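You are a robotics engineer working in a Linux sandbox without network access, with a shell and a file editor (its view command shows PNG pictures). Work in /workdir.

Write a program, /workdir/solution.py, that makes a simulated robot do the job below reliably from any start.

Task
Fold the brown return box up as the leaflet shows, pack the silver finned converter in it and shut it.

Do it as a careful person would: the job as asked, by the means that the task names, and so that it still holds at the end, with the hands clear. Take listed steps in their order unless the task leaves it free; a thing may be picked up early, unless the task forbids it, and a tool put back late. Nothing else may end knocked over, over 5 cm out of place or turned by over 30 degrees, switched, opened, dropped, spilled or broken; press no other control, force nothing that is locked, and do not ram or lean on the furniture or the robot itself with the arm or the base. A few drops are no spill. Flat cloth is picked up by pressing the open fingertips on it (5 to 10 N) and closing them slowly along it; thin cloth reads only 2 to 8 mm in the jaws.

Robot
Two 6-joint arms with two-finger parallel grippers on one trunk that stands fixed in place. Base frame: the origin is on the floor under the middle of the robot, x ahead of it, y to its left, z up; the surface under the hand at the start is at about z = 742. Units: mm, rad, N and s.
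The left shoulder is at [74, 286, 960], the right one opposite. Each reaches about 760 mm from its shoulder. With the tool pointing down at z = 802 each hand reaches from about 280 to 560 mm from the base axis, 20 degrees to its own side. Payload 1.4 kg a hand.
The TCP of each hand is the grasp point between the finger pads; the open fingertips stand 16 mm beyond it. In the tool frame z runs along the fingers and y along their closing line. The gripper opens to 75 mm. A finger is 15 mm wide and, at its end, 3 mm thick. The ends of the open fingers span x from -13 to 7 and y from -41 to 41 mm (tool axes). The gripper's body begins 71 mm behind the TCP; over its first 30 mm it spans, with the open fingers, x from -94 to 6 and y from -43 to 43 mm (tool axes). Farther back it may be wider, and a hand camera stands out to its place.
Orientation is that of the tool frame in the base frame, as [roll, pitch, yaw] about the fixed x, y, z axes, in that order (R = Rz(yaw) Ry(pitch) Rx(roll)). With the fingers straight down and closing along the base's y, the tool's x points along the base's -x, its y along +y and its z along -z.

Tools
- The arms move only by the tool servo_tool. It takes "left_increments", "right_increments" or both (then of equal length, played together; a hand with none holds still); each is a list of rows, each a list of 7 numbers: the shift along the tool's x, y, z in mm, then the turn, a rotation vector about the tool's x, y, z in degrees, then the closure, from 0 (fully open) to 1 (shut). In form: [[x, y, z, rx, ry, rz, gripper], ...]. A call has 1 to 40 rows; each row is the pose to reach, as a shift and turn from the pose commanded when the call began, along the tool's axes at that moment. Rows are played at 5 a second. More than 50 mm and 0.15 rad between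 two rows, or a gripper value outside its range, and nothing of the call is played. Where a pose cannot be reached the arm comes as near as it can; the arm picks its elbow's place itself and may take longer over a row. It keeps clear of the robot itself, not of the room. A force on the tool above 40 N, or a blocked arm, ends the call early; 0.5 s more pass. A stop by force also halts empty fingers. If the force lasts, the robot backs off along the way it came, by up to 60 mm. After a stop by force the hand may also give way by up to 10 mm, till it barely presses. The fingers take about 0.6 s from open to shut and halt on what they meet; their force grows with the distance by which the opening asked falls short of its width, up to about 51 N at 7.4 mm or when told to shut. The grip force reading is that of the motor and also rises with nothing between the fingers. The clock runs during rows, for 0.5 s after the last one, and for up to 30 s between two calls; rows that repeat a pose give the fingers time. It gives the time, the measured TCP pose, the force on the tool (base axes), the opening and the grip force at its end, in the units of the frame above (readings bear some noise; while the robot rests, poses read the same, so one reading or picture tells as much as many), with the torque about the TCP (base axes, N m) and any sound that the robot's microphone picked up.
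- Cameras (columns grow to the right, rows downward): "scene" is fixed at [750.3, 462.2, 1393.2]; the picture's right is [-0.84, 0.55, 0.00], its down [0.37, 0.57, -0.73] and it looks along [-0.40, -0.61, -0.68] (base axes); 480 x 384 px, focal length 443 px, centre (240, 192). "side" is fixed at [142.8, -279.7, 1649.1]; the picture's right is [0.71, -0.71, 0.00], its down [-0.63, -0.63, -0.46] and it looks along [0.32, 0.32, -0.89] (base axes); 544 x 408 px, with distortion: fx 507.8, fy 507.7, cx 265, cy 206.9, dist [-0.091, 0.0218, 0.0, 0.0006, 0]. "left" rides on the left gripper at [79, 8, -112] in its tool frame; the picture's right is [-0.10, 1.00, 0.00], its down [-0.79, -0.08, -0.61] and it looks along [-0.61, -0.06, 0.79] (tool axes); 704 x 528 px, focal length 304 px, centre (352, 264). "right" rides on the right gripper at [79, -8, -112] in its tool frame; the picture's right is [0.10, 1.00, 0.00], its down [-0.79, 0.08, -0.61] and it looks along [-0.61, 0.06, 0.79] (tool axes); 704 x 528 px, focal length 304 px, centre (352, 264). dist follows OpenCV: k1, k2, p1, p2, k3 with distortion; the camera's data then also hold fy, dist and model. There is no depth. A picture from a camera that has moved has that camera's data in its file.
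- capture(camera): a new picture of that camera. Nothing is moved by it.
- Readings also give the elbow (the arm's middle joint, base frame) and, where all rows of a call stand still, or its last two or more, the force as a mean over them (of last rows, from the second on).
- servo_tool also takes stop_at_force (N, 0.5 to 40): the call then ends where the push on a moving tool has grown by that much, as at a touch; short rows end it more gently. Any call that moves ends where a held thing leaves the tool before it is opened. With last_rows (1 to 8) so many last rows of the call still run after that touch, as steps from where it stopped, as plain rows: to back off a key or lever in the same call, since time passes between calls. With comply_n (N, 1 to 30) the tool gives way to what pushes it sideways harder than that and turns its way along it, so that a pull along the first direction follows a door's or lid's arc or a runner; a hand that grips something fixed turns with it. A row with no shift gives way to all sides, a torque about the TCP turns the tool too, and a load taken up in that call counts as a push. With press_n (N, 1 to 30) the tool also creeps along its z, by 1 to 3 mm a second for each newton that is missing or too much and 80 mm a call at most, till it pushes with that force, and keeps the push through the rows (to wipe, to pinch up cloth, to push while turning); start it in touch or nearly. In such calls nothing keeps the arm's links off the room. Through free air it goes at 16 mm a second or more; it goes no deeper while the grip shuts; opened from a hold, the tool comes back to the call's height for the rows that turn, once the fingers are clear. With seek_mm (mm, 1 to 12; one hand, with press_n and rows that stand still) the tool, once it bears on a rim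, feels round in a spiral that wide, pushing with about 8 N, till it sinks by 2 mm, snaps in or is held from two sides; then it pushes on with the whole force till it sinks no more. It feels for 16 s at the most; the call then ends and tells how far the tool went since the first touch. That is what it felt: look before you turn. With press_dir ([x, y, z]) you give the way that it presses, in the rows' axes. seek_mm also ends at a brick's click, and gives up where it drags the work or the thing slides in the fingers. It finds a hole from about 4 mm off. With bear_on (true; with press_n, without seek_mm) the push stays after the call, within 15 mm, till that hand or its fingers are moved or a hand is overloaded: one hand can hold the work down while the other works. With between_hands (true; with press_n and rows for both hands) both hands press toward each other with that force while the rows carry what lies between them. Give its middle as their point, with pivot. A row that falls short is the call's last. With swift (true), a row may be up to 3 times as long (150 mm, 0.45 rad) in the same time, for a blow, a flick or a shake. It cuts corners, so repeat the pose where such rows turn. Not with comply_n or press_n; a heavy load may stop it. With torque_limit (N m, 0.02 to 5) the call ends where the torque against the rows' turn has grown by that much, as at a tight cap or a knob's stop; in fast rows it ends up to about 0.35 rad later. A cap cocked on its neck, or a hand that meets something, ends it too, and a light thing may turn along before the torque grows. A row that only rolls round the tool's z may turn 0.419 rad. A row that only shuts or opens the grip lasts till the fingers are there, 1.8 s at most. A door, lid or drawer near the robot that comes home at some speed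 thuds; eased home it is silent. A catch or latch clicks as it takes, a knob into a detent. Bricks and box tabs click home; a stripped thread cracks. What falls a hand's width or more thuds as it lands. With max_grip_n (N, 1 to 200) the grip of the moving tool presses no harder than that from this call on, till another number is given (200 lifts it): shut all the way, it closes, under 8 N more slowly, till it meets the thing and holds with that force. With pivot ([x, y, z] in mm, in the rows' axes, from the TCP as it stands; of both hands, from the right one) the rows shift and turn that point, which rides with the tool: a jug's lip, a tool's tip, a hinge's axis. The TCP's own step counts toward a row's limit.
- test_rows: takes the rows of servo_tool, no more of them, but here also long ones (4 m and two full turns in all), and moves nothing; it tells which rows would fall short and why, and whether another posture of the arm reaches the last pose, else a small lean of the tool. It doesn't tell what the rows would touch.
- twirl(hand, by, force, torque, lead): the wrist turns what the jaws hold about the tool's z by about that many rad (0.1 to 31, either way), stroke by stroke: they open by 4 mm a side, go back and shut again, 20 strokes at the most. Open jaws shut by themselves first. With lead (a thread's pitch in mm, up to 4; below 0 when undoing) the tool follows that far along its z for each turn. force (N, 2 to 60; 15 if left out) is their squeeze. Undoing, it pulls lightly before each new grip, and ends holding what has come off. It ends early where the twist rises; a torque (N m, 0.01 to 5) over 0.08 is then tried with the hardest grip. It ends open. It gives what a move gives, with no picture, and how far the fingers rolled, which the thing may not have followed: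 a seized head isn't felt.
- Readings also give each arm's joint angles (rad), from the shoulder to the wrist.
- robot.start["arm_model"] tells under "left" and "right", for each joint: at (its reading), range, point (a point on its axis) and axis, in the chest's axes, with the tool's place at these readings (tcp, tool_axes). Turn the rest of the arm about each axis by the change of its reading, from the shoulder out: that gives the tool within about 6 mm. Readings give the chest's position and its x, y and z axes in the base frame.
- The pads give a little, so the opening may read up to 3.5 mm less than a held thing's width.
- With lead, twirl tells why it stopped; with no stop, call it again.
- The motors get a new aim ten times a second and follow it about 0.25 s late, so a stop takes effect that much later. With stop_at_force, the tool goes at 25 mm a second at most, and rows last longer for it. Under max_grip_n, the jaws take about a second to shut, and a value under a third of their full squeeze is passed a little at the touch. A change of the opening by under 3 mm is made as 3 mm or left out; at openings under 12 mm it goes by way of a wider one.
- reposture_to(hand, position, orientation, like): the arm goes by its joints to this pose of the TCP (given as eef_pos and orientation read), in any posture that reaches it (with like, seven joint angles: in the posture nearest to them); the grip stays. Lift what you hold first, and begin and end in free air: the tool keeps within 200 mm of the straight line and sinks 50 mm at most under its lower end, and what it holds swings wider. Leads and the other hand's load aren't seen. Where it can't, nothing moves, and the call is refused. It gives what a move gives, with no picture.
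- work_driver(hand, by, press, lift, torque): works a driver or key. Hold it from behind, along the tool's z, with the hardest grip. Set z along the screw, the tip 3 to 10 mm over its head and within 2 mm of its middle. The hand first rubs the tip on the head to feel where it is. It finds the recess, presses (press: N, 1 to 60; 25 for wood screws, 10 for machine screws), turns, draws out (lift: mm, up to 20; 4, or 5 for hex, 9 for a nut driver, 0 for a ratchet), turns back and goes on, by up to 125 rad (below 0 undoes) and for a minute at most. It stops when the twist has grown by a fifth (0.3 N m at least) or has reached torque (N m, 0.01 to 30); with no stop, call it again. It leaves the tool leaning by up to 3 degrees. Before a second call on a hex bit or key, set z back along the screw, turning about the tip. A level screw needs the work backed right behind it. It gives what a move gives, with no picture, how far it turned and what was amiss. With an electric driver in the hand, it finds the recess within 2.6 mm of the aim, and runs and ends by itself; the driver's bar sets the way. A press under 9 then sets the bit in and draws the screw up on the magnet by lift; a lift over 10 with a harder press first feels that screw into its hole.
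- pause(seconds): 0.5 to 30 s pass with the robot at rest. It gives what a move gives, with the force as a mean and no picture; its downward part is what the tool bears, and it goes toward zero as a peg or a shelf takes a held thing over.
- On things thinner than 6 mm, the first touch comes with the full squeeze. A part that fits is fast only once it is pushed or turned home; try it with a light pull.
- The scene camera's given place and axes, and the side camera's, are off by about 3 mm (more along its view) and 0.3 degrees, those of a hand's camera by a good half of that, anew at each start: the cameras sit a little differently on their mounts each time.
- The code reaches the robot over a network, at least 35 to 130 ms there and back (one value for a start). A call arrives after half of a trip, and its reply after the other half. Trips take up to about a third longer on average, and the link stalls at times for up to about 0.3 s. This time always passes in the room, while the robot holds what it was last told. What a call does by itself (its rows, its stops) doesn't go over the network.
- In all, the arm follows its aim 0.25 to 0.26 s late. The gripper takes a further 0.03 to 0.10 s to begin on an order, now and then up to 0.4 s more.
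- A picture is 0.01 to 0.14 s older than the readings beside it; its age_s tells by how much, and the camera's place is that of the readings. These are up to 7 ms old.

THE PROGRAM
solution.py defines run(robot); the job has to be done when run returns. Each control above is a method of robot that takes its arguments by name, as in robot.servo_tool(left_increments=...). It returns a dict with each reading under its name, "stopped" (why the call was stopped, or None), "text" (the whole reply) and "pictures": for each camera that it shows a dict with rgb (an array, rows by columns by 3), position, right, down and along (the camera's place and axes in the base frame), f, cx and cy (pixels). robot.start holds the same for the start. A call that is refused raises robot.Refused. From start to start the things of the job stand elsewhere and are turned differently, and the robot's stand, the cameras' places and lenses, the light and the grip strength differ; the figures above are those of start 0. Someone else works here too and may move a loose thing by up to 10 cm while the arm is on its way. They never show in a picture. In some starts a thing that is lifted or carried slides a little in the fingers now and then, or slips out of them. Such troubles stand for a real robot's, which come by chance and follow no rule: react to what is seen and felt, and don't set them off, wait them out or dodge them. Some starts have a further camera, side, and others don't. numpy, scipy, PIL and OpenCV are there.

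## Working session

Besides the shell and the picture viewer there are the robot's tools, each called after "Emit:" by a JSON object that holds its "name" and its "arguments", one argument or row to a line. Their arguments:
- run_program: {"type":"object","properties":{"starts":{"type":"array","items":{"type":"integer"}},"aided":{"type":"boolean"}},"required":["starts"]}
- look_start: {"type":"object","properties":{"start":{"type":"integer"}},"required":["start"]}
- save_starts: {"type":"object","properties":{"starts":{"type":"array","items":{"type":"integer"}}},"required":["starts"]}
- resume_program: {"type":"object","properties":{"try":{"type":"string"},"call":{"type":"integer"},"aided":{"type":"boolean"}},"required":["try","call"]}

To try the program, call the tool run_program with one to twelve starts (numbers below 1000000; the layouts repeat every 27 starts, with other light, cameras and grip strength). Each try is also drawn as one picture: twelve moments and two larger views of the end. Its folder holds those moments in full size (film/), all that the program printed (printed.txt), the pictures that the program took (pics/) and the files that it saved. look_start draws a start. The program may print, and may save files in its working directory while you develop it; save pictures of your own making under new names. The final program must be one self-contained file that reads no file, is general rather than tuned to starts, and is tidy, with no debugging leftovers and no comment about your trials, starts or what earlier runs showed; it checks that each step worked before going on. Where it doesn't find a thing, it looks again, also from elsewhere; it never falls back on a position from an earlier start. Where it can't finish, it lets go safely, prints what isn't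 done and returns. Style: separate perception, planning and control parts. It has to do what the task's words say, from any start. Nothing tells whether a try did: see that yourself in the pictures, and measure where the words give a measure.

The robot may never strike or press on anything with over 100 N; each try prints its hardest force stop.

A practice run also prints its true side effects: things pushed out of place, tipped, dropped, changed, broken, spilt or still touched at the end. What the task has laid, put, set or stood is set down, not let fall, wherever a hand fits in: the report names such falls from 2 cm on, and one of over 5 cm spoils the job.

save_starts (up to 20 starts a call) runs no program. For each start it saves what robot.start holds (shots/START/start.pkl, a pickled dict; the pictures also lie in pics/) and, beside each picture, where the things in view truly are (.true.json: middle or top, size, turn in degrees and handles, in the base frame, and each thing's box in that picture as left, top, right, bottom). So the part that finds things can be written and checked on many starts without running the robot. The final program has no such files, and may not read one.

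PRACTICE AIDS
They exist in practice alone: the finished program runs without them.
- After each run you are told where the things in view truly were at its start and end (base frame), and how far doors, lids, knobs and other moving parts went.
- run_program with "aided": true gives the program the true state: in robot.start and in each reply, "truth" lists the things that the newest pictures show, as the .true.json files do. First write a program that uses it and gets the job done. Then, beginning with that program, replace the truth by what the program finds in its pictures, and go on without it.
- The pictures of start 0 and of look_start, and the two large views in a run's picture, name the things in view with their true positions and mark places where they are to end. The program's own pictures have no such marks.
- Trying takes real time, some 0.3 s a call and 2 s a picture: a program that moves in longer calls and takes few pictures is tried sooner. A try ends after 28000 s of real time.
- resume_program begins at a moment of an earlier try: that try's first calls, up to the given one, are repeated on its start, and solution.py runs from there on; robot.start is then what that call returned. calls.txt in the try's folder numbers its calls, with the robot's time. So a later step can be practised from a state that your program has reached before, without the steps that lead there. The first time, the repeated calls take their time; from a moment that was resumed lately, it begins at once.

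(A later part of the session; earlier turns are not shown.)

```bash
cd /workdir; cat src/5_planning.py | sed -n 1,420p
```

```text
# ------------------------------------------------------------------------------------- planning

WORK_CENTRE = np.array([380.0, 80.0, 0.0])
SHELF_FRONT, SHELF_TOP = 165, 850
CONVERTER_WEIGHT = 2.5
HAND_CORNERS = np.array([(x, s * y, z) for s in (1, -1) for x, y, z in
                         [(0, 42, 0), (-94, 50, -66), (-94, 50, -107), (102, 25, -108), (102, 25, -150), (-44, 31, -200)]])


@dataclass(frozen=True)
class Sites:
    """Places on the bench that both hands reach, each turned so that the creases to be folded suit the wrists."""

    sides: np.ndarray
    front: np.ndarray
    back: np.ndarray
    right_wing: np.ndarray
    left_wing: np.ndarray
    packing: np.ndarray
    parking: np.ndarray


def choose_sites(strip):
    y_lengthwise = np.clip(92, strip.right + 190, strip.left - 140)
    y = np.clip(62, strip.right + 175, strip.left - 125)
    x_props_on_bench = max(385, strip.front + 125)
    x_parking = min(max(560, x_props_on_bench + 148), strip.back - 62)
    x_back = min(385, x_parking - 175)
    y_wings = np.clip(-10, strip.right + 128, strip.left - 220)
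    places = [(366, y_lengthwise, 2), (x_props_on_bench, y, 90), (x_back, y, 90), (395, y_wings, 120), (425, y_wings, 92), (375, y, 82),
              (x_parking, strip.right + 47, 0)]
    return Sites(*np.array(places, float))


def covers(box, place, margin):
    """Whether the flat blank comes within the margin of a place."""
    return norm(apply(box.frame, at_height(EDGE_POINTS, 0))[:, :2] - place[:2], axis=1).min() < margin


def facing(azimuth, tilt):
    """Fingers pointing down and, by the tilt, toward the azimuth, with the camera behind them."""
    return rz(azimuth) @ ry(-tilt) @ DOWN


def spot(frame, point, rotation, opening, force=(0, 0, 0), finger=0, x=0):
    """An aim in a frame's axes, for the pad of one finger (1 or -1) or for the middle between them."""
    contact = np.array([x, finger * opening / 2, 0.0])
    return Aim(frame @ pose(rotation, point - rotation @ contact), opening, frame[:3, :3] @ force, contact)


def lengthwise(box, u, v, z, tilt, opening=0, force=(0, 0), finger=0, skew=0):
    """An aim with the jaws closing along u and the fingers tilted toward +u; the force is along u and z."""
    rotation = rz(skew) @ ry(-tilt) @ rz(-90) @ DOWN
    return spot(box.frame, (u, v, z), rotation, opening, (force[0], 0, force[1]), finger)


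def reachable(model, poses, margin=0.06):
    """How many of the poses, from the first on, the hand can go through."""
    joints = model.posture(poses[0], margin)
    for count, T in enumerate(poses):
        joints = None if joints is None else model.solve(T, joints, margin)
        if joints is None:
            return count
    return len(poses)


def clear_of_shelf(T, margin=20):
    corners = apply(T, HAND_CORNERS)
    return ((corners[:, 0] > SHELF_FRONT + margin) | (corners[:, 2] > SHELF_TOP + margin)).all()


def perch(hand, place, out=165, height=165, opening=0):
    """Where a hand waits beside a place, with its camera looking at it."""
    side = SIDE_OF[hand]
    position = (np.clip(place[0] - 35, 270, 420), place[1] + side * out, TABLE + height)
    return Aim(pose(rx(-side * 20) @ DOWN, position), opening)


def aside(hand, place):
    """Where a hand waits while the other one needs all the room."""
    return Aim(pose(facing(0, 15), (320, place[1] + SIDE_OF[hand] * 300, TABLE + 220)), 0)


def calibration_aims(model, hand, box, count=20):
    """Views of the blank from postures as unlike as may be, in an order that keeps the moves short."""
    random, middle = np.random.default_rng(0), (box.place + WORK_CENTRE) / 2
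    outline, found = apply(box.frame, at_height(EDGE_POINTS[::8], 0)), []
    for _ in range(6000):
        x, y, z, heading, tilt, lean, roll = random.uniform((-70, -100, 85, -50, -10, -25, -100), (70, 100, 170, 50, 55, 25, 100))
        T = pose(rz(heading - SIDE_OF[hand] * 50) @ ry(-tilt) @ rx(lean) @ rz(roll) @ DOWN, (middle[0] + x, middle[1] + y, TABLE + z))
        offsets = apply(T, HAND_CORNERS) - (*box.place[:2], TABLE)
        high_enough = (offsets[:, 2] > np.where(np.abs(offsets[:, 1]) > 170, 150, 80)).all()
        safe = high_enough and offsets[:, 0].max() < 170 and (SIDE_OF[hand] * offsets[:, 1]).min() > -150
        local = apply(inv(T @ inv(FINGERTIPS) @ model.mount), outline)
        sideways, down = (local[:, :2] / np.maximum(local[:, 2:], 1)).T
        in_view = (np.abs(sideways) < 1.05) & (down > -0.78) & ((down < -0.2) | ((down < 0.2) & (np.abs(sideways) > 0.62)))
        if safe and in_view.mean() > 0.55 and clear_of_shelf(T, 45) and len(found) < 6 * count:
            joints = model.posture(T, 0.12)
            if joints is not None:
                found.append((joints * (2, 2, 2, 1, 1, 0.6), Aim(T, WIDE_OPEN)))
    chosen = found[:1]
    while len(chosen) < min(count, len(found)):
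        chosen.append(max(found, key=lambda view: min(norm(view[0] - other[0]) for other in chosen)))
    return [aim for _, aim in sorted(chosen, key=lambda view: view[0][5])]


def drag_route(strip, box, goal):
    """Places that take the flat blank toward the goal, clear of the strip's border and of the parked converter.

    The blank turns with the fingers only while it slides, so it goes to and fro for as long as the turn needs."""
    across = apply(pose(rz(box.place[2])), at_height(EDGE_POINTS, 0))[:, 1]
    y = np.clip(goal[1], strip.right + 80 - across[EDGE_POINTS[:, 0] > 90].min(), strip.left + 5 - across.max())
    end, turn = np.array([goal[0], y]), np.clip(wrap(goal[2] - box.place[2]), -50, 50)
    rounds = int(np.ceil((abs(turn) / 0.12 - norm(end - box.place[:2]) - 25) / 100))
    points = np.array([box.place[:2], end] + [end + (50 if strip.back > 680 else -50, 0), end] * rounds)
    travel = np.r_[0, np.cumsum(norm(np.diff(points, axis=0), axis=1))]
    return np.c_[points, box.place[2] + turn * travel / max(travel[-1], 1)]


def drag_strokes(models, route):
    """The hand that slides the flat blank along the route under its fingertips, and its strokes."""
    for u in (0, -30, 30):
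        for hand in sorted(HANDS, key=lambda h: -SIDE_OF[h] * route[0][1]):
            heading = np.clip(-SIDE_OF[hand] * 60 + route[0][2], -80, 80) - route[0][2]
            aims = [spot(on_table(place), (u, 0, 3), facing(heading, 0), 70, (0, 0, -15)) for place in route]
            poses = [aim.pose for aim in (aims[0].raised(70), *aims)]
            if reachable(models[hand], poses, 0.12) == len(poses) and all(map(clear_of_shelf, poses)):
                slide = []
                for start, end in zip(aims, aims[1:]):
                    pull = 6.3 * (end.point - start.point) / max(norm(end.point - start.point), 5)
                    slide += [start, start.pushing(start.force + pull), end.pushing(end.force + pull)]
                return hand, press_strokes(aims[0]) + [Stroke(slide, 6, 2, 0.04), Stroke(aims[-1:], 5, 2), lift_stroke(aims[-1])]
    raise Trouble("the blank is out of reach")


def press_strokes(aim):
    return [Stroke([aim.raised(67), aim.raised(11)]), Stroke([aim.eased(), aim.pushing(aim.force * (0, 0, 0.5)), aim], 5)]


def lift_stroke(aim, height=70):
    return Stroke([aim.eased(0.5), aim.eased(), aim.raised(height)], 20, 0)


def hold_on_base(box, hand):
    """The holder also pushes across the base, against the finger that prises the far side."""
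    side = SIDE_OF[hand]
    return spot(box.frame, (0, side * 52, 3), facing(-side * 82, 36 + 3 * side), 45, (0, -side * 7, -22), x=7)


def hold_on_lid(box, hand):
    side = SIDE_OF[hand]
    return spot(box.frame, (150, side * 72, 3), facing(-side * 70, 33), 40, (0, 0, -15), x=7)


def hold_between_ears(box, hand):
    return lengthwise(box, 34, 12, 5, -44, force=(0, -27))


def hold_on_front_wall(box, hand, force=24):
    return lengthwise(box, -35, -10, 40, 70, force=(0, -force))


def side_strokes(box, hand, firmness):
    """A finger pad prises the side's edge off the bench by friction, if need be, goes under it and sweeps it over."""
    side, width, effort = SIDE_OF[hand], 38, 3.5
    crease, upright = box.frame @ pose(rz(side * 90), (0, side * 81.5, 0)), rz(-side * 90) @ DOWN

    def pad(out, z, force=(0, 0), tilt=7):
        return spot(crease, (out, 0, z), ry(tilt) @ upright, 30, (force[0], 0, force[1]), side)

    def prised(angle, push):
        c, s = cos_sin(0.75 * angle)
        lift = min(angle / 14, 1.3) * effort + min(angle / 2 - 2, 1.5)
        return pad((width - 2) * c, width * np.sin(angle * DEG), (-push * c - lift * s, -push * s + lift * c))

    def swept(angle, load=1.0):
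        (c, s), (cd, sd) = cos_sin(angle), cos_sin(max(angle, 60))
        lift = effort * load
        push = lift / np.tan(np.clip(angle + 30, 16, 90) * DEG)
        z = max(1.5 + width * s - 1.5 * c - 8 * sd, 0.5)
        return pad(width * c + 1.5 * s - 8 * cd, z, (-push * c - lift * s, -push * s + lift * c), 30)

    prise = [
        Stroke([pad(48, 70), pad(47, 14)]),
        Stroke([pad(45, 1, (0, -3))], 5),
        Stroke([pad(38, 0, (-2, -3)), pad(37, 0, (-0.4 * firmness, -3)), pad(36, 0, (-0.7 * firmness, -5)), pad(35, 0, (-firmness, -5))], 3),
        Stroke([prised(angle, 0.86 * firmness) for angle in range(0, 37, 3)], 5, 2),
        Stroke([prised(36, 0.4 * firmness), pad(36, 19), pad(48, 16)], 6, 0),
    ]
    return (prise if box.angles[hand + " side"] < 16 else [Stroke([pad(52, 70, tilt=30), pad(50, 16, tilt=30)])]) + [
        Stroke([pad(48, 3, tilt=30), pad(45, 0, (0, -4), 30), pad(34, 0, (-3, -4), 30), pad(32, 0, (-4, -3), 30)], 3),
        Stroke([swept(angle) for angle in (*range(16, 48, 4), *range(48, 149, 10))], 10, 2),
        Stroke([swept(125, 0), swept(100, 0), pad(10, 43, tilt=30), pad(18, 75, tilt=30)], 12, 0),
    ]


def astride(box, name, angles, point, fingers, camera):
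    """The pose of fingertips on both faces of a panel, at a point and along directions of the flat blank."""
    fingers, camera = np.array(fingers, float), np.array(camera, float)
    rotation = np.array([camera, np.cross(fingers, camera), fingers]).T
    return box.folded(angles).panels[name] @ pose(rotation, (*point, CARD / 2))


def spring_back(angle):
    """Where a crease comes to rest after it has been folded to that angle."""
    return 0.6 * np.sign(angle) * max(abs(angle) - 13, 0)


@dataclass(frozen=True)
class Pinch:
    """Strokes that take a panel by its faces, turn it to `angle` and let it go."""

    take: list
    turn: list
    let_go: list
    angle: float


def plan_pinch(model, grasp, position, now, goal, flips=(1, -1), least_skew=0):
    """A pinch that gets far toward the goal; grasp(angle, flip) is the fingertips' pose on the panel.

    Where the wrist needs it, the jaws come onto the panel askew and wider open; they turn it as they shut."""
    way, options = np.sign(goal - now), []
    step = 5 * way
    for flip in flips:
        for skew in range(least_skew, 31 + least_skew // 2, 5):
            angles = np.r_[np.arange(now + skew * way, goal, step), goal]
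            first = Aim(pose(grasp(angles[0], flip)[:3, :3], position) @ shift((skew / 6, 0, 0)), 40 + skew / 6)
            count = reachable(model, [first.drawn_back(52).pose] + [grasp(a, flip) for a in angles]) - 1
            if count > 0:
                options.append((angles[count - 1] * way - skew, flip, angles[:count], first))
                break
    if not options:
        raise Trouble("a panel is out of reach")
    _, flip, angles, first = max(options, key=lambda option: option[:2])
    rest = spring_back(angles[-1])
    held = [Aim(grasp(a, flip), 0) for a in angles]
    back = [Aim(grasp(a, flip), 0) for a in np.r_[np.arange(angles[-1], rest, -1.4 * step), rest]]
    loose = back[-1].opened(20)
    return Pinch([Stroke([first.drawn_back(52), first.drawn_back(2)], 15), Stroke([held[0].opened(14), held[0]], 8, 2)],
                 [Stroke(held, 8, 2)], [Stroke(back + [loose] * 3 + [loose.drawn_back(55).opened(24)], 12, 0)], angles[-1])


def ear_pinch(model, box, name, goal, wall_angle, lean=0):
    wall, side, end = PANELS[name][0], SIDE_OF[name.split()[0]], 1 if "back" in name else -1
    c, s = cos_sin(lean)

    def grasp(angle, flip, wall_angle=wall_angle):
        point = (end * (79 + lean / 4.5), side * (98.5 + lean / 4.5))
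        return astride(box, name, {wall: wall_angle, name: angle}, point, (end * s, -side * c, 0), (-end * flip * c, -flip * side * s, 0))

    now = box.angles[name]
    return plan_pinch(model, grasp, grasp(now, 1, box.angles[wall])[:3, 3], now, goal)


def wing_pinch(model, box, name):
    side, (c, s) = SIDE_OF[name.split()[0]], cos_sin(25)

    def grasp(angle, flip):
        return astride(box, name, {name: angle}, (144, side * 100), (-c, -side * s, 0), (flip * s, -flip * side * c, 0))

    now = box.angles[name]
    return plan_pinch(model, grasp, grasp(now, 1)[:3, 3], now, 160, (1,), 35 if side > 0 and now < 20 else 0)


def flap_pinch(model, box):
    """The lid is lowered as the flap comes up, which spares the wrist."""
    raised = box.angles["back wall"]

    def grasp(angle, flip):
        angles = {"back wall": np.interp(angle, (0, 40, 100), (raised, raised - 2, 8)), "flap": angle}
        return astride(box, "flap", angles, (188, 40), (-1, 0, 0), (0, flip, 0))

    now = box.angles["flap"]
    return plan_pinch(model, grasp, astride(box, "flap", {}, (188, 40), (-1, 0, 0), (0, 1, 0))[:3, 3], now, 140, (1,))


def wing_squeeze_strokes(box, name):
    """Open jaws astride the lid sweep the wing down onto it and squeeze the crease; the last stroke lets go."""
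    side, lid = SIDE_OF[name.split()[0]], box.panels["lid"]
    skew, outside, over = (0, -38, 16) if side > 0 else (15, -28, 30)

    def jaws(inward, opening, low=0, back=0, push=0, dip=5):
        rotation = ry(-dip) @ rz(skew) @ np.array([[0, 0, -1], [1, 0, 0], [0, -1, 0]])
        position = np.array([137, side * (77 - inward), low + opening / 2]) - back * rotation[:, 2]
        return Aim(lid @ pose(rotation, position), opening, -side * push * lid[:3, 1])

    return [
        Stroke([jaws(outside, 60, -26, 75), jaws(outside, 60, -26), jaws(outside, 28, -8)], 10, 2),
        Stroke([jaws(outside + 20, 28, -7), jaws(outside + 32, 24, -2, push=1.5)], 5),
        Stroke([jaws(over, 21, 1, push=2.5)], 5, 2),
        Stroke([jaws(over, 0, 5, dip=0)], 5, 5),
        Stroke([jaws(over, 22)] * 2 + [jaws(over - 10, 60, -14)] * 2 + [jaws(over - 10, 60, -14, 85)], 12),
    ]


def ear_squeeze_strokes(box, name):
    """Open jaws astride the side wall sweep its back ear up to it and squeeze the crease; the last stroke lets go."""
    side = SIDE_OF[name.split()[0]]

    def jaws(u, opening, z=17, push=0, outside=6):
        return spot(box.frame, (u, side * (83 + outside - opening / 2), z), facing(180, 12), opening, (-push, 0, 0))

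    start, wide = (np.interp(box.angles[name], (45, 76), values) for values in ((92, 71), (32, 42)))
    return [
        Stroke([jaws(start, wide, 85), jaws(start, wide, 52), jaws(start, wide)], 15),
        Stroke([jaws(48, wide), jaws(32, min(wide, 36), push=1), jaws(20, 26, push=1.5), jaws(17, 20, push=1)], 5),
        Stroke([jaws(17, 0, outside=-3)], 5, 5),
        Stroke([jaws(17, 24)] * 2 + [jaws(20, 24, 48), jaws(20, 24, 85)], 12, 0),
    ]


def carry_by_side(models, box, goal):
    """The hand and the pinch on a side wall that slide the box farthest toward the goal, and where it gets to."""
    way = np.r_[goal[:2] - box.place[:2], wrap(goal[2] - box.place[2])]
    count = int(max(norm(way[:2]) / 25, abs(way[2]) / 10)) + 1
    boxes, options = [box.at(box.place + way * k / count) for k in range(count + 1)], []
    for hand in HANDS:
        for wall, side in (("left side", 1), ("right side", -1)):
            for flip in (1, -1):
                def grasp(b, angle=78, up=0):
                    return astride(b, wall, {wall: angle}, (0, side * (99.5 + up)), (0, -side, 0), (-flip, 0, 0))

                first = Aim(pose(grasp(box)[:3, :3], grasp(box, box.angles[wall] + 3)[:3, 3]), 36)
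                poses = [first.drawn_back(55).pose] + [grasp(b, up=2) for b in boxes]
                reached = min(reachable(models[hand], poses), sum(np.cumprod([clear_of_shelf(T) for T in poses]))) - 1
                if box.angles[wall] > 45 and reached > 1:
                    loose = Aim(grasp(boxes[reached - 1], 75), 20)
                    take = [Stroke([first.drawn_back(55), first.drawn_back(2)]), Stroke([Aim(grasp(box, 76), 14), Aim(grasp(box), 0)], 8, 2)]
                    slide = [Stroke([Aim(T, 0) for T in poses[1:reached + 1]], 10, 2, 0.08)]
                    let_go = [Stroke([loose] * 3 + [loose.drawn_back(55).opened(24)], 12, 0)]
                    options.append(((reached, hand, side, flip), Pinch(take, slide, let_go, 78), boxes[reached - 1]))
    if not options:
        raise Trouble("the box's sides are out of reach")
    rank, pinch, end = max(options, key=lambda option: option[0])
    return rank[1], pinch, end


FRONT_LINE = 12


def panel_in_box(name, angles):
    """The pose of a panel in the box's own frame."""
    box = Box(np.zeros(3)).folded(angles)
    return inv(box.frame) @ box.panels[name]


def inner_wall_frame(wall, top, inner):
    return panel_in_box("inner wall", {"front wall": wall, "wall top": top, "inner wall": inner})


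def front_lift_strokes(box, firmness):
    """A finger pad prises the three front panels off the bench by friction on their edge and lifts them."""
    def pad(u, z, force=(0, 0)):
        return lengthwise(box, u, FRONT_LINE, z, 6, 40, force, -1)

    def lifted(t):
        inner = min(12, 0.3 * t)
        u, _, z = apply(inner_wall_frame(0.4 * t, 0.6 * t - inner, inner), (-129, 0, 0))
        return pad(u + 2, z, (np.interp(z, (15, 50), (firmness, 5)), np.interp(z, (0, 10, 30), (1, 2, 1.5))))

    return [
        Stroke([pad(-139, 70), pad(-138, 14)]),
        Stroke([pad(-136, 1, (0, -3))], 5),
        Stroke([pad(-129, 0, (2, -3)), pad(-128, 0, (0.4 * firmness, -3)), pad(-127, 0, (0.7 * firmness, -4)), pad(-127, 0, (firmness, -4))], 3),
        Stroke([lifted(t) for t in range(0, 25, 2)], 5),
        Stroke([lifted(t) for t in range(26, 61, 3)], 5),
        Stroke([pad(-95, 54, (3.5, 1)), pad(-60, 62, (3, 0))], 5),
        Stroke([pad(-95, 52), pad(-125, 52), pad(-155, 50), pad(-160, 100)], 8, 0),
    ]


def behind_inner_wall(box, wall, bend, tilt, opening, force, radius):
    """The nearer finger's back on the inner wall, which is bent by `bend` from the front wall."""
    top = np.interp(bend, (0, 20, 70, 150, 180), (0, 10, 58, 72, 90))
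    frame = inner_wall_frame(wall, top, bend - top)
    u, _, z = apply(frame, (-94 - radius, 0, 0)) - np.interp(wall + bend, (120, 200), (3, 0)) * (ry(-tilt) @ (1, 0, 0))
    return lengthwise(box, u, FRONT_LINE, z, tilt, opening, force * frame[(0, 2), 2], 1)


def front_bend_strokes(box):
    """Stand the front wall against the ears and crease its top, then let it spring back."""
    def finger(u, z, force=(0, 0), opening=34):
        return lengthwise(box, u, FRONT_LINE, z, 32, opening, force, 1)

    def under(radius, angle, force=(0, 0)):
        c, s = cos_sin(angle)
        return finger(-49 - radius * c, max(radius * s, 12), force, 34 if radius < 70 else 14)

    behind = partial(behind_inner_wall, box)
    wall, bent = min(box.angles["front wall"], 50), np.clip(box.angles["wall top"] + box.angles["inner wall"], 5, 30)
    bends = ((bent + 8, 32, 34, 4, 18), (40, 32, 36, 5.5, 22), (55, 32, 38, 6, 25), (72, 30, 39, 7, 25), (85, 30, 39, 8, 25))
    return [
        Stroke([finger(-155, 90, opening=14), under(108, wall - 12), under(91, wall - 14), under(76, wall - 8),
                under(68, wall + 1, (2, 1)), under(66, max(wall + 5, 47), (2.5, 1))], 8),
        Stroke([behind(angle, bent + 5, 32, 34, 2.6, 15) for angle in range(62, 87, 6)], 6),
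        Stroke([behind(92, *bend) for bend in bends], within=2, tries=2),
        Stroke([behind(90, 60, 32, 40, 2, 25), behind(75, 45, 32, 40, 0, 25), finger(-60, 68), finger(-100, 66), finger(-110, 100)], 8),
    ]


def front_unbend_strokes(box):
    """Hook a sprung inner wall from inside and lay it back, or it would sweep the ears along as the wall rises."""
    def tip(u, z, force=(0, 0)):
        return lengthwise(box, u, FRONT_LINE, z, 0, 0, force)

    def inside(top, inner, force):
        frame = inner_wall_frame(0, top, inner)
        u, _, z = apply(frame, (-120, 0, CARD + 2))
        return tip(u, z, -force * frame[(0, 2), 2])

    return [
        Stroke([tip(-16, 90), tip(-16, 38)], 15),
        Stroke([tip(-30, 38, (-1, 0)), tip(-55, 38, (-3, 0)), inside(52, 56, 4)], 5),
        Stroke([inside(26, 56, 6), inside(0, 56, 7), inside(0, 30, 8)], within=3, tries=2),
        Stroke([inside(0, 56, 0), tip(-70, 42), tip(-55, 90)], 8, 0),
    ]


def front_roll_strokes(box):
```

```bash
cd /workdir; cat src/4_control.py; cat src/1_head.py; cat dev/wrap.py
```

```text
# -------------------------------------------------------------------------------------- control

JOINT_STIFFNESS = np.array([80, 80, 80, 10, 10, 10.0])
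LINK_FLEX = 0.06
MOST_LEAD, MOST_LEAD_TURN = 118, 0.44
FULL_GRIP = 200
NEAR_ENOUGH = 45
ASTRAY = 14


@dataclass(frozen=True)
class Aim:
    """The fingertips' true pose and opening, and the force that their point `contact` is to put on the work."""

    pose: np.ndarray
    opening: float
    force: np.ndarray = field(default_factory=lambda: np.zeros(3))
    contact: np.ndarray = field(default_factory=lambda: np.zeros(3))

    @property
    def point(self):
        return apply(self.pose, self.contact)

    def moved(self, offset):
        return replace(self, pose=shift(offset) @ self.pose)

    def eased(self, share=0.0):
        return replace(self, force=share * self.force)

    def pushing(self, force):
        return replace(self, force=np.array(force, float))

    def opened(self, opening):
        return replace(self, opening=opening)

    def raised(self, height):
        return self.eased().moved((0, 0, height))

    def drawn_back(self, distance):
        return self.eased().moved(-distance * self.pose[:3, 2])


@dataclass(frozen=True)
class Stroke:
    """Aims to go through in rows of at most `step` mm and `turn` rad, and rows of rest after the last.

    With `within`, the hand is brought that near to each aim, in so many `tries`, before it goes on."""

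    aims: list
    step: float = 30
    rest: int = 1
    turn: float = 0.12
    grip: float = None
    within: float = None
    tries: int = 3


def between(a, b, step, turn):
    gap = pose_gap(b.pose, a.pose)
    count = max(1, int(np.ceil(max(norm(gap[:3]) / step, norm(gap[3:]) / turn))))
    return [Aim(pose(twist(t * gap)[:3, :3] @ a.pose[:3, :3], a.pose[:3, 3] + t * gap[:3]),
                a.opening + t * (b.opening - a.opening), a.force + t * (b.force - a.force), b.contact)
            for t in np.arange(1, count + 1) / count]


class Arm:
    """One arm: its readings, its aim, and the joint command that lies beyond the aim by what the force needs."""

    def __init__(self, start, hand):
        self.hand, self.model = hand, ArmModel(start, hand)
        self.read(start)
        self.aim = Aim(np.eye(4), self.opening)
        self.settle()

    def read(self, reply):
        self.reading, self.opening = read_pose(reply, self.hand), reply[self.hand + "_opening"]
        self.joints = self.model.chain.solve(self.reading, np.array(reply[self.hand + "_joint angles"])[MOVING_JOINTS])[0]

    def settle(self):
        """Take the measured pose as the commanded one, as the robot does when it stops a call."""
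        self.command, self.commanded, self.planned = self.reading, self.joints, self.joints
        self.aim, self.bias = Aim(self.tips(), self.aim.opening), np.zeros(3)

    def recalibrate(self, errors, tips_in_camera):
        self.model.errors = errors
        if tips_in_camera is not None:
            self.model.tips_in_camera = tips_in_camera
        self.aim = replace(self.aim, pose=self.model.tips(self.planned))

    def tips(self):
        return self.model.tips(self.joints - LINK_FLEX * (self.commanded - self.joints))

    def shortfall(self, aim):
        return aim.point - apply(self.tips(), aim.contact)

    def path(self, stroke):
        aims = [replace(self.aim, pose=self.model.tips(self.planned))]
        for aim in stroke.aims:
            aims += between(aims[-1], aim, stroke.step, stroke.turn)
        return aims[1:] + aims[-1:] * stroke.rest

    def swing(self, aim):
        """A path to the aim that is straight in the joints."""
        goal = self.model.posture(aim.pose, 0.03, NEAR_ENOUGH)
        if goal is None:
            raise Trouble(f"the {self.hand} hand cannot reach there")
        change = goal - self.planned
        return [Aim(self.model.tips(self.planned + t * change), self.aim.opening + t * (aim.opening - self.aim.opening))
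                for t in np.linspace(0, 1, int(np.abs(change).max() / 0.1) + 3)[1:]] + [aim] * 2

    def rows(self, path):
        """For each row of the path: its aim, the joints that reach the aim, and the joints to command.

        The command may lead the hand only so far, or the robot would take the arm for blocked."""
        chain, planned, before, rows = self.model.chain, self.planned, self.commanded, []
        for aim in path:
            planned = self.model.solve(aim.pose, planned, 0.02, NEAR_ENOUGH)
            if planned is None:
                raise Trouble(f"the {self.hand} hand cannot reach there")
            T, points, axes = chain.frames(planned)
            lead = (1 + LINK_FLEX) * np.cross(axes, aim.point - points) @ aim.force / 1000 / JOINT_STIFFNESS
            ahead = pose_gap(chain.tcp(planned + lead), T)
            lead /= max(1, norm(ahead[:3]) / MOST_LEAD, norm(ahead[3:]) / MOST_LEAD_TURN)
            commanded = np.clip(planned + lead, chain.low + 0.005, chain.high - 0.005)
            gap = pose_gap(chain.tcp(commanded), chain.tcp(before))
            parts = int(max(norm(gap[:3]) / 42, norm(gap[3:]) / 0.13)) + 1
            rows += [(aim, planned, before + (commanded - before) * (k + 1) / parts) for k in range(parts)]
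            before = commanded
        return rows

    def increments(self, rows):
        gaps = [(inv(self.command) @ self.model.chain.tcp(commanded), aim.opening) for aim, _, commanded in rows]
        return [np.r_[T[:3, 3], rotation_vector(T[:3, :3]) / DEG, np.clip(1 - opening / WIDE_OPEN, 0, 1)].tolist() for T, opening in gaps]

    def reached(self, row):
        self.aim, self.planned, self.commanded = row
        self.command = self.model.chain.tcp(self.commanded)


class Slipped(Trouble):
    """What the fingers held has left them."""

    def __init__(self, rest_of_path):
        super().__init__("what the fingers held slipped out")
        self.rest_of_path = rest_of_path


class Rig:
    """Both arms and their cameras."""

    def __init__(self, robot):
        self.robot = robot
        self.arms = {hand: Arm(robot.start, hand) for hand in HANDS}
        self.clicks = 0
        self.adrift = set()

    def read(self, reply):
        for arm in self.arms.values():
            arm.read(reply)
        self.clicks += sum(line.count("click") for line in reply["text"].splitlines() if line.startswith("heard"))

    def play(self, hand, path, grip=None):
        arm = self.arms[hand]
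        rows = arm.rows(path)
        options = {} if grip is None else {"max_grip_n": grip}
        for first in range(0, len(rows), 40):
            batch = rows[first:first + 40]
            try:
                reply = self.robot.servo_tool(**{hand + "_increments": arm.increments(batch)}, **options)
            except self.robot.Refused as refusal:
                raise Trouble(f"the robot refused a move: {refusal}")
            arm.reached(batch[-1])
            self.read(reply)
            if reply["stopped"]:
                for each in self.arms.values():
                    each.settle()
                self.adrift.update(HANDS)
                row = re.search(r"row (\d+).*held thing", reply["stopped"])
                if row:
                    raise Slipped([aim for aim, _, _ in rows[first + int(row[1]) - 1:]])
                raise Trouble(reply["stopped"])
            if "out of reach" in reply["text"]:
                self.adrift.add(hand)
                if norm(arm.shortfall(arm.aim)) > 30:
                    raise Trouble(f"the {hand} hand was kept from its path")

    def play_through(self, hand, path, grip=None):
        """Play the path to its end. Card that gives way in the fingers halts both arms, so both take up their aims again."""
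        other = self.arms[OTHER[hand]]
        held = other.aim
        for _ in range(8):
            try:
                if held.force.any() and other.aim is not held:
                    self.play(other.hand, other.path(Stroke([held.eased(0.5), held])))
            except Slipped:
                continue
            try:
                return self.play(hand, path, grip)
            except Slipped as slip:
                path = slip.rest_of_path
        raise Trouble("the card keeps slipping in the fingers")

    def run(self, hand, *strokes):
        arm = self.arms[hand]
        for stroke in strokes:
            if stroke.within is None:
                arm.bias = np.zeros(3)
                self.play_through(hand, arm.path(stroke), stroke.grip)
            else:
                for aim in stroke.aims:
                    self.insist(arm, aim, stroke)

    def insist(self, arm, aim, stroke):
        """What the hand falls short by is added to its command, and kept for the next aim."""
        for _ in range(stroke.tries):
            self.play_through(arm.hand, arm.path(Stroke([aim.moved(arm.bias)], 4, 0, 0.07)))
            shortfall = arm.shortfall(aim)
            if norm(shortfall) < stroke.within:
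                return
            arm.bias = arm.bias + 0.8 * shortfall
            arm.bias *= min(1, 35 / norm(arm.bias))

    def hop(self, hand, aim):
        """Go to the aim through free air."""
        arm = self.arms[hand]
        arm.bias = np.zeros(3)
        for _ in range(2):
            if hand in self.adrift or norm(arm.shortfall(arm.aim)) > ASTRAY:
                self.regain(hand)
            if norm(pose_gap(aim.pose, arm.aim.pose) * POSE_WEIGHTS) > 8 or aim.opening != arm.aim.opening:
                self.play_through(hand, arm.swing(aim))

    def regain(self, hand):
        """Give a hand in free air a known command again, which a stop under load leaves in doubt."""
        arm = self.arms[hand]
        try:
            target = arm.reading
            reply = self.robot.reposture_to(hand=hand, position=target[:3, 3].tolist(),
                                            orientation=Rotation.from_matrix(target[:3, :3]).as_euler("xyz").tolist(),
                                            like=np.insert(arm.joints, 2, 0).tolist())
        except self.robot.Refused:
            return
        arm.settle()
        self.read(reply)
        self.adrift.discard(hand)

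    def view(self, hand):
        picture = self.robot.capture(camera=hand)["pictures"][hand]
        model = self.arms[hand].model
        joints = model.chain.solve(camera_pose(picture) @ inv(model.mount), self.arms[hand].joints)[0]
        return View(picture, hand, joints, model.camera(joints))


"""Fold the brown return box, pack the silver finned converter in it and shut it.

The parts of this file, in their order:
  geometry    poses and rotations
  models      the arms' kinematics and the shape of the box
  perception  finding the box, the free strip and the converter in the hand cameras' pictures
  control     moving the soft arms to true poses, with forces fed forward
  planning    where the work is done, and the aims that the fingers go through
  the job     the steps, each checked before the next one begins

Lengths are in mm and forces in N. Angles are in degrees, except those of the joints.
"""
import re
from dataclasses import dataclass, field, replace
from functools import cached_property, partial
from itertools import combinations, product

import cv2
import numpy as np
from numpy.linalg import inv, norm
from scipy.ndimage import map_coordinates
from scipy.spatial import cKDTree
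from scipy.spatial.transform import Rotation

TABLE = 740.0
HANDS = ("left", "right")
SIDE_OF = {"left": 1, "right": -1}
OTHER = {"left": "right", "right": "left"}
WIDE_OPEN = 75.0
DEG = np.pi / 180


class Trouble(Exception):
    """Something went wrong that a new look and a new attempt may put right."""


# ------------------------------------------------------------------------------------- geometry

def pose(rotation, position=(0, 0, 0)):
    T = np.eye(4)
    T[:3, :3], T[:3, 3] = rotation, position
    return T


def shift(position):
    return pose(np.eye(3), position)


def rodrigues(axis, radians):
    x, y, z = axis
    K = np.array([[0, -z, y], [z, 0, -x], [-y, x, 0]])
    return np.eye(3) + np.sin(radians) * K + (1 - np.cos(radians)) * K @ K


def rx(angle):
    return rodrigues((1, 0, 0), angle * DEG)


def ry(angle):
    return rodrigues((0, 1, 0), angle * DEG)


def rz(angle):
    return rodrigues((0, 0, 1), angle * DEG)


def cos_sin(angle):
    return np.cos(angle * DEG), np.sin(angle * DEG)


def wrap(angle, period=360):
    return (angle + period / 2) % period - period / 2


def rotation_vector(R):
    w = np.array([R[2, 1] - R[1, 2], R[0, 2] - R[2, 0], R[1, 0] - R[0, 1]]) / 2
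    sin, cos = norm(w), (np.trace(R) - 1) / 2
    if cos < -0.9:
        return Rotation.from_matrix(R).as_rotvec()
    return w if sin < 1e-9 else w / sin * np.arctan2(sin, cos)


def nearest_rotation(M):
    U, _, V = np.linalg.svd(M)
    return U @ V


def twist(x):
    """The pose of a shift x[:3] and a rotation vector x[3:]."""
    return pose(Rotation.from_rotvec(x[3:]).as_matrix(), x[:3])


def apply(T, points):
    return np.asarray(points, float) @ T[:3, :3].T + T[:3, 3]


def pose_gap(A, B):
    """The shift and the rotation vector that take B to A, in base axes."""
    return np.r_[A[:3, 3] - B[:3, 3], rotation_vector(A[:3, :3] @ B[:3, :3].T)]


def on_table(place):
    """The frame of something that lies on the table at a place (x, y, yaw)."""
    return pose(rz(place[2]), (place[0], place[1], TABLE))


def place_of(T):
    return np.array([T[0, 3], T[1, 3], np.arctan2(T[1, 0], T[0, 0]) / DEG])


def near(a, b, distance, angle):
    """Whether two places are within that distance and angle of each other."""
    return norm(np.subtract(a[:2], b[:2])) < distance and abs(wrap(a[2] - b[2])) < angle


def gauss_newton(residuals, x, sigma, noise, rounds=4):
    """Robust least squares with a prior of zero mean and spread sigma; gives x and its information matrix."""
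    for _ in range(rounds):
        r = residuals(x)
        J = np.array([(residuals(x + 1e-3 * step) - r) / 1e-3 for step in np.diag(sigma)]).T
        weight = 1 / (noise ** 2 + r ** 2)
        H = J.T @ (J * weight[:, None]) + np.eye(len(x))
        x = x - sigma * np.linalg.solve(H, J.T @ (weight * r) + x / sigma)
    return x, H / np.outer(sigma, sigma)


# ---- development wrapper: logs estimates against the truth, saves states and views
import pickle, time, os
FROM = None
LAST = None
AT = None
SHORT = {n: ''.join(w[0] for w in n.split()) for n in PANELS}; SHORT.update(flap='fl', lid='lid')
LOG = open('log.txt', 'w')
def log(*a, **k): _print(*a, file=LOG, flush=True)
import builtins; _print = builtins.print
def say(*a, **k): log(*a); _print(*[str(x)[:150] for x in a], flush=True)
print = say
class Logged:
    def __init__(s, robot):
        s.robot, s.start, s.Refused, s.calls, s.truth, s.fresh, s.log, s.t = robot, robot.start, robot.Refused, 0, {}, {}, [], 0
        s.said = {}; s.note(robot.start)
    def note(s, r):
        s.t = r.get('time_s', s.t)
        if 'truth' in r:
            s.fresh = {t['name'].replace('brown return box', '').replace('lid wing', 'wing').replace('lid flap', 'flap').strip() or 'box': t for t in r['truth']}
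            s.truth.update(s.fresh)
    def __getattr__(s, name):
        if name.startswith('__'): raise AttributeError(name)
        def call(**k):
            try: r = getattr(s.robot, name)(**k)
            except s.robot.Refused: s.calls += 1; raise
            s.calls += 1; s.note(r)
            if r.get('stopped'): log('   STOP call', s.calls, r['stopped'][:110])
            if name != 'capture':
                extra = [l for l in r['text'].splitlines() if l.strip() and not re.match(r'(time_s|(left|right)_[a-z_ ]*|chest [a-z]*|truth):', l) and l != r.get('stopped')]
                for l in extra:
                    key = re.sub(r'[-0-9.]+', '', l)[:60]; s.said[key] = s.said.get(key, 0) + 1
                    if s.said[key] < 6: log('   call', s.calls, l[:260])
                s.log.append(dict(call=s.calls, name=name, text=r['text'], truth=s.fresh, hand=next((h for h in HANDS if h + '_increments' in k), None)))
            return r
        return call
def true_place(t):
    pairs = [((0, 0), t['box']['centre'][:2])] if 'box' in t else []
    pairs += [(p, t[k]['pivot'][:2]) for k, p in (('left side', (0, 81.5)), ('right side', (0, -81.5)), ('front wall', (-49, 0)), ('back wall', (49, 0))) if k in t]
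    if len(pairs) < 2: return None
    a, b = (np.array([complex(*p[i]) for p in pairs]) for i in (0, 1))
    w = np.angle(((b - b.mean()) * (a - a.mean()).conj()).sum()); c = b.mean() - a.mean() * np.exp(1j * w)
    return np.array([c.real, c.imag, w / DEG])
def r1(v): return np.round(np.array(v, float), 1).tolist()
class DevRig(Rig):
    def view(s, hand):
        picture = s.robot.capture(camera=hand)["pictures"][hand]; model = s.arms[hand].model
        joints = model.chain.solve(camera_pose(picture) @ inv(model.mount), s.arms[hand].joints)[0]
        v = View(picture, hand, joints, model.camera(joints)); v.raw = dict(picture={k: (np.uint8(x) if k == 'rgb' else x) for k, x in picture.items()}, hand=hand, joints=joints, call=s.robot.calls, truth=dict(s.robot.fresh))
        s.seen.append(v); return v
    def play(s, hand, path, grip=None):
        try: Rig.play(s, hand, path, grip)
        finally:
            a = s.arms[hand]; R = s.robot; B = inv(s.job.box.frame)
            if R.log: R.log[-1]['dev'] = 'aim %s is %s open %.1f' % (*('(%d %d %d)' % tuple(np.round(apply(B, p))) for p in (a.aim.point, apply(a.tips(), a.aim.contact))), a.opening)
class DevJob(Job):
    def __init__(s, robot):
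        Job.__init__(s, robot); s.rig.__class__ = DevRig; s.rig.seen = []; s.rig.job = s; s.looks = []
    def keep(s, kind, views, **more):
        s.looks.append(dict(kind=kind, views=[dict(v.raw, camera=v.camera) for v in views], truth=dict(s.rig.robot.truth), watched=s.watched, holds=list(s.holds), **more))
    def look(s):
        before = s.box; R = s.rig.robot; n = len(s.rig.seen)
        try: views = Job.look(s)
        except Trouble: s.keep('lost', s.rig.seen[n:], before=(before.place, before.angles)); raise
        t = {**views[0].raw['truth'], **R.fresh}; p = true_place(t)
        line = '  look %d (call %d) %s misfit %.2f' % (len(s.looks), R.calls, r1(s.box.place), misfit(views, s.box))
        if p is not None: line += ' err %s' % r1(s.box.place - p)
        log(line, ' '.join('%s %.0f/%s' % (SHORT[k], s.box.angles[k], '%.0f' % t[k]['now'] if k in t else '?') for k in PANELS if k in s.watched or (k in t and abs(t[k].get('now', 0) - s.box.angles[k]) > 9)), '(%d views)' % (len(s.rig.seen) - n) * (len(s.rig.seen) - n > len(views)))
        s.keep('look', views, before=(before.place, before.angles), after=(s.box.place, s.box.angles)); s.rig.seen.clear()
        return views
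    def calibrate(s):
        try: Job.calibrate(s)
        finally: s.keep('calibrate', s.rig.seen, after=(s.box.place, s.box.angles)); s.rig.seen.clear()
        log('  strip', r1(list(vars(s.strip).values())), {h: r1(m.errors[:6] / DEG) + r1((m.mount @ m.tips_in_camera)[:3, 3]) for h, m in s.models.items()})
_find, _calibrate = find_converter, calibrate
def calibrate(models, sightings, place):
    out = _calibrate(models, sightings, place); log('  sightings', len(sightings), 'misses', r1(np.percentile(out[2], (50, 90, 100)))); return out
def find_converter(views, strip, centre, distance, floor=TABLE):
    score, place = max(converter_match(view, strip, centre, distance, floor) for view in views); t = JOB.rig.robot.truth.get('silver finned converter')
    log('  converter %d' % len(JOB.looks), r1(place), 'score %.2f' % score, 'true', t and (t['centre'], t['yaw'], t.get('tilt')))
    JOB.keep('converter', views, args=(centre, distance, floor), strip=vars(strip)); JOB.rig.seen.clear(); return np.array(place) if score > CONVERTER_SCORE else None
def state(job):
    arms = {h: dict({k: v for k, v in vars(a).items() if k not in ('model', 'aim')}, aim=vars(a.aim), errors=a.model.errors, tips=a.model.tips_in_camera) for h, a in job.arms.items()}
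    return dict(start={k: v for k, v in job.rig.robot.start.items() if k != 'pictures'}, calls=job.rig.robot.calls, truth=job.rig.robot.truth, arms=arms, box=(job.box.place, job.box.angles), strip=job.strip and vars(job.strip),
                holds={h: f.__name__ for h, f in job.holds.items()}, converter=job.converter, creased=set(job.creased), packed=job.packed)
def restore(job, S):
    for h, a in job.arms.items():
        d = dict(S['arms'][h]); a.model.errors, a.model.tips_in_camera = d.pop('errors'), d.pop('tips'); a.aim = Aim(**d.pop('aim')); vars(a).update(d)
    job.rig.robot.calls, job.rig.robot.truth = S['calls'], S['truth']; job.box = Box(*S['box']); job.strip = Strip(**S['strip']); job.sites = choose_sites(job.strip)
    job.holds = {h: globals()[f] for h, f in S['holds'].items()}; job.converter, job.creased, job.packed = S['converter'], S['creased'], S['packed']
def run(robot):
    global JOB
    global FROM
    R = Logged(robot); first = 0; now = robot.start
    if now['time_s'] < 1: FROM = None
    if FROM:
        first = int(FROM[1]) + 1; S = pickle.load(open('/workdir/runs/%s/state_%s.pkl' % FROM, 'rb')); R.start = S['start']
    JOB = job = DevJob(R)
    if FROM: restore(job, S)
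    if FROM and AT:
        for a in job.arms.values(): a.read(now); a.aim = a.aim.opened(a.opening); a.settle()
        job.rig.adrift.update(HANDS); job.holds.clear(); job.expect(AT); job.watched = tuple(AT); job.look()
    steps = list(job.steps())
    try:
        for k, step in enumerate(steps):
            if k < first: continue
            ok = job.achieve(step); (log if ok and (k != LAST or not FROM) and k < len(steps) - 1 else say)('== %d %s: %s, attempts %d, call %d, t %.0f' % (k, step.goal, 'ok' if ok else 'FAILED', job.attempt, R.calls, R.t), flush=True)
            if not ok: job.let_go(); return
            if k == LAST and FROM: pickle.dump(state(job), open('state_%d.pkl' % k, 'wb')); return
            pickle.dump(state(job), open('state_%d.pkl' % k, 'wb'))
    finally:
        for look in job.looks:
            for v in look['views']:
                if not isinstance(v['picture']['rgb'], bytes): v['picture']['rgb'] = cv2.imencode('.png', v['picture']['rgb'])[1].tobytes()
        pickle.dump(job.looks, open('looks.pkl', 'wb'))
        with open('trace.txt', 'w') as f:
            for e in R.log:
                t = e['truth']; p = true_place(t); force = [re.search(r'%s_force: (.*)' % h, e['text']) for h in (e['hand'], OTHER.get(e['hand']))]
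                f.write('%d %s %s F%s | %s %s\n' % (e['call'], str(e['hand'])[0], e.get('dev', ''), ' o'.join(x[1].replace(',', '') for x in force if x), p is not None and r1(p) or '', ' '.join('%s%.0f' % (SHORT[k], t[k]['now']) for k in PANELS if k in t and abs(t[k].get('now', 0)) > 2)))
```

```bash
cd /workdir; cat src/5_planning.py | sed -n 420,600p
```

```text
def front_roll_strokes(box):
    """Roll the inner wall over the ears and down into the box, so that the doubled wall comes between the jaws."""
    def behind(wall, least_bend, more_bend, *values):
        return behind_inner_wall(box, wall, max(least_bend, bent + more_bend), *values, 28)

    wall, bent = min(box.angles["front wall"], 53), box.angles["wall top"] + box.angles["inner wall"]
    rising = ((wall - 13, 40, -5, 0), (wall - 7, 44, 0, 0), (wall + 5, 52, 4, 1), (58, 52, 5, 1), (70, 60, 8, 2))
    rising = [behind(*angles, 32, 42, force) for *angles, force in rising]
    rolls = ((80, 68, 10, 32, 42, 3), (85, 76, 13, 32, 42, 4), (87, 90, 18, 28, 42, 7), (88, 104, 24, 20, 40, 8), (88, 120, 34, 10, 36, 8))
    return [
        Stroke([rising[0].moved(box.frame[:3, :3] @ (-20, 0, 50))] + rising, 6),
        Stroke([behind(*roll) for roll in rolls], within=2, tries=2),
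        Stroke([lengthwise(box, -51.5, FRONT_LINE, 6, 0, 29, (0, -6), -1)], 4),
    ]


def front_squeeze_strokes(box):
    """Draw the inner wall to the front wall by its very edge, and lift it as the tabs come over the base."""
    def jaws(z, opening, up):
        return lengthwise(box, -51, FRONT_LINE, z, 0, opening, (0, up), -1)

    return [Stroke([jaws(5, 23, -4), jaws(5, 18, -3), jaws(7, 14, 0)], 1),
            Stroke([on_front_wall(box, 16, 14, 4, FRONT_LINE, 10)], 3, 0, 0.06),
            Stroke([on_front_wall(box, 18, 0, 3, FRONT_LINE, 10)], rest=5, grip=35)]


def on_front_wall(box, z, opening, up=0, v=0, lean=0):
    """Jaws astride the doubled front wall."""
    return spot(box.frame, (-45.7, v, z), rx(lean) @ rz(-90) @ DOWN, opening, (0, 0, up))


def tab_strokes(box, grip, afresh):
    """Hold the doubled wall lightly, leaning away from the other hand, and slide down it, which drags the tabs down."""
    def jaws(z, opening, up):
        return on_front_wall(box, z, opening, up, FRONT_LINE, 10)

    again = [Stroke([jaws(8, 15, 3), jaws(20, 15, 4)], 3, grip=FULL_GRIP), Stroke([jaws(18, 0, 2)], rest=5, grip=35)]
    take = again * afresh + [Stroke([jaws(18, 0, 0)], rest=2, grip=grip)]
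    return take, [Stroke([jaws(18 - k, 0, -2 * k) for k in range(1, 13)], rest=2), Stroke([jaws(6, 0, -push) for push in (16, 8, 0)])]


def wall_top_strokes(box):
    """The left finger's flared edge comes across the doubled wall's top and presses on it; the last stroke takes it away."""
    def bar(u, z, force=0, v=55):
        return spot(box.frame, (u, v, z), facing(192, 55) @ rz(-122), 0, (0, 0, -force))

    return [
        Stroke([bar(35, 90, v=45), bar(-25, 62)], 15, 0),
        Stroke([bar(-50, 52)], within=2, tries=2),
        Stroke([bar(-50, 43), *(bar(-50, 41, force) for force in range(4, 25, 4))], 3, 2),
        Stroke([bar(-50, 41, 12), bar(-50, 42), bar(-46, 56), bar(35, 85, v=65)], 10, 0),
    ]


def pitched(box, aim, angle):
    """The aim of the hand on the front wall that tips the box up on that wall's foot."""
    foot = box.frame @ shift((-50.5, 0, 0))
    return Aim(foot @ pose(ry(-angle)) @ inv(foot) @ aim.pose, aim.opening)


def lid_raise_strokes(box):
    """Shut fingers go under the lid while the box is tipped, and then swing the back wall up with it."""
    def tip(u, z, tilt, force=(0, 0)):
        return lengthwise(box, u, 0, z, -tilt, 0, force, skew=np.interp(u, (60, 160), (0, 18)))

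    def under(radius, angle, force=0):
        c, s = cos_sin(angle)
        return tip(49 + radius * c, 1.5 + radius * s, np.interp(angle, (20, 70), (56, 45)), (-force * s, force * c))

    reach = [Stroke([tip(235, 90, 56), tip(232, 18, 56)]),
             Stroke([under(135, 6), under(132, 14, 1), under(130, 20, 1)], 8)]
    swing = [Stroke([under(np.interp(angle, (20, 60), (130, 115)), angle, 1.4) for angle in range(25, 81, 5)], 10),
             Stroke([under(115, angle, 1.6) for angle in (85, 90, 95, 100)], 10, 2),
             Stroke([under(115, angle) for angle in range(90, 29, -10)] + [tip(215, 60, 50), tip(215, 150, 45)], 15)]
    return reach, swing


def on_lid(box, wall, lid, force, radius=56, tilt=45):
    """Shut fingers on the lid's outer face."""
    frame = panel_in_box("lid", {"back wall": wall, "lid": lid})
    u, _, z = apply(frame, (87 + radius, 0, -2))
    return lengthwise(box, u, 10, z, -tilt, 0, force * frame[(0, 2), 2], skew=np.interp(wall + lid, (40, 100), (25, 10)))


def lid_over_strokes(box):
    """Stand the back wall up and bring the lid half way over, so that its wings enter the box."""
    return [
        Stroke([lengthwise(box, u, 10, z, -56, skew=25) for u, z in ((195, 85), (185, 20), (155, 18))], 12),
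        Stroke([on_lid(box, wall, 0, 1.5, np.interp(wall, (20, 70), (68, 58)), np.interp(wall, (20, 70), (56, 45))) for wall in range(15, 91, 5)], 10),
        Stroke([on_lid(box, 90, lid, np.interp(lid, (0, 12), (1.8, 3))) for lid in range(0, 46, 5)], 6),
    ]


def tuck_strokes(box):
    """Strokes for each hand in turn: the left lowers the lid while the right guides the flap behind the front wall."""
    def tip(u, z, tilt, force=0):
        return lengthwise(box, u, 0, z, tilt, 0, (force, 0))

    flush = lengthwise(box, -31, -10, 41, 72, force=(0, -8))
    return [
        ("right", Stroke([tip(-45, 55, 68), tip(-80, 55, 50), tip(-80, 52, 15)], 10)),
        ("left", Stroke([on_lid(box, 90, lid, 3) for lid in (55, 63)], within=1.5)),
        ("right", Stroke([tip(-62, 49, 15)], within=2, tries=2)),
        ("right", Stroke([tip(-48, 46, 15, 1.5), tip(-36, 44, 22, 3)], within=1.5)),
        ("left", Stroke([on_lid(box, 90, lid, 3.5) for lid in (70, 77)], within=1.5)),
        ("right", Stroke([tip(-60, 60, 30), tip(-100, 90, 35)], 8)),
        ("right", Stroke([flush.raised(34), flush.raised(17)])),
        ("right", Stroke([flush.eased(), flush.eased(0.6), flush], 4, 2)),
        ("left", Stroke([on_lid(box, 90, 90, 0).raised(height) for height in (18, 70)], 5)),
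        ("right", Stroke([flush.eased(), flush.raised(14), flush.raised(50)], 3)),
    ]


@dataclass(frozen=True)
class Carry:
    """The hand that carries the converter, and its aims: on the converter where it lies, on the way, and at the goal."""

    hand: str
    take: Aim
    way: list
    put: Aim


def plan_carry(models, start, turning_point, goal, floor=0.0, height=15.0):
    """The most upright grip that takes the converter low over the bench to a point with room to turn it,
    from there at `height` to the goal, and down onto the floor; None if there is no such grip."""
    least = wrap(goal[2] - start[2], 180)
    for tilt in (0, 10, 20, 28, -10, -20):
        for hand in HANDS[::-1]:
            for flip in (0, 180):
                grip = rz(flip) @ (9 * np.tan(tilt * DEG), 0, 3 + abs(tilt) / 14)
                for turn in (least, least - np.copysign(180, least)):
                    def held(position, share, z):
                        frame = shift((0, 0, z)) @ on_table((*position[:2], start[2] + share * turn))
                        return Aim(frame @ pose(facing(flip, tilt), grip), 0, np.array([0, 0, CONVERTER_WEIGHT]))

                    take, put = held(start, 0, 0).eased(), held(goal, 1, floor).pushing((0, 0, -3))
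                    way = [held(start, 0, 15), *(held(turning_point, share, 15) for share in np.linspace(0, 1, 7)),
                           held(turning_point, 1, height), held(goal, 1, height)]
                    poses = [aim.pose for aim in (take.raised(67), take, *way, put, put.raised(70))]
                    if reachable(models[hand], poses, 0.08) == len(poses) and all(map(clear_of_shelf, poses)):
                        return Carry(hand, take, way, put)
    return None


def plan_parking(models, strip, parking, start):
    """A carry to the parking place or, failing that, to a place on the way where a better grip may be had."""
    far, close = ((min(start[0] + ahead, 430), strip.right + 85, 45) for ahead in (85, 50))
    for turning_point, goal in ((far, parking), (far, (far[0], *parking[1:])), (far, far), (close, (close[0], *parking[1:]))):
        carry = plan_carry(models, start, turning_point, goal)
        if carry is not None:
            return carry
    return None
```

```bash
cd /workdir; ls runs | tail -30; for s in 54 60; do echo == $s; grep -n "^== 1[12]" runs/070_start$s/log.txt; done
```

```text
068_start27
068_start28
068_start33
068_start39
068_start52
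068_start53
069_start32
069_start33
069_start36
069_start39
069_start41
069_start52
069_start53
070_start54
070_start55
070_start60
070_start62
070_start63
070_start66
070_start79
070_start80
071_start79
072_start56
072_start57
072_start58
072_start59
072_start61
072_start64
072_start65
072_start67
== 54
52:== 11 crease the front wall's top: ok, attempts 1, call 281, t 580
56:== 12 roll the inner wall in and lock its tabs: ok, attempts 1, call 318, t 646
== 60
61:== 11 crease the front wall's top: ok, attempts 1, call 346, t 739
63:== 12 roll the inner wall in and lock its tabs: ok, attempts 1, call 388, t 825
```

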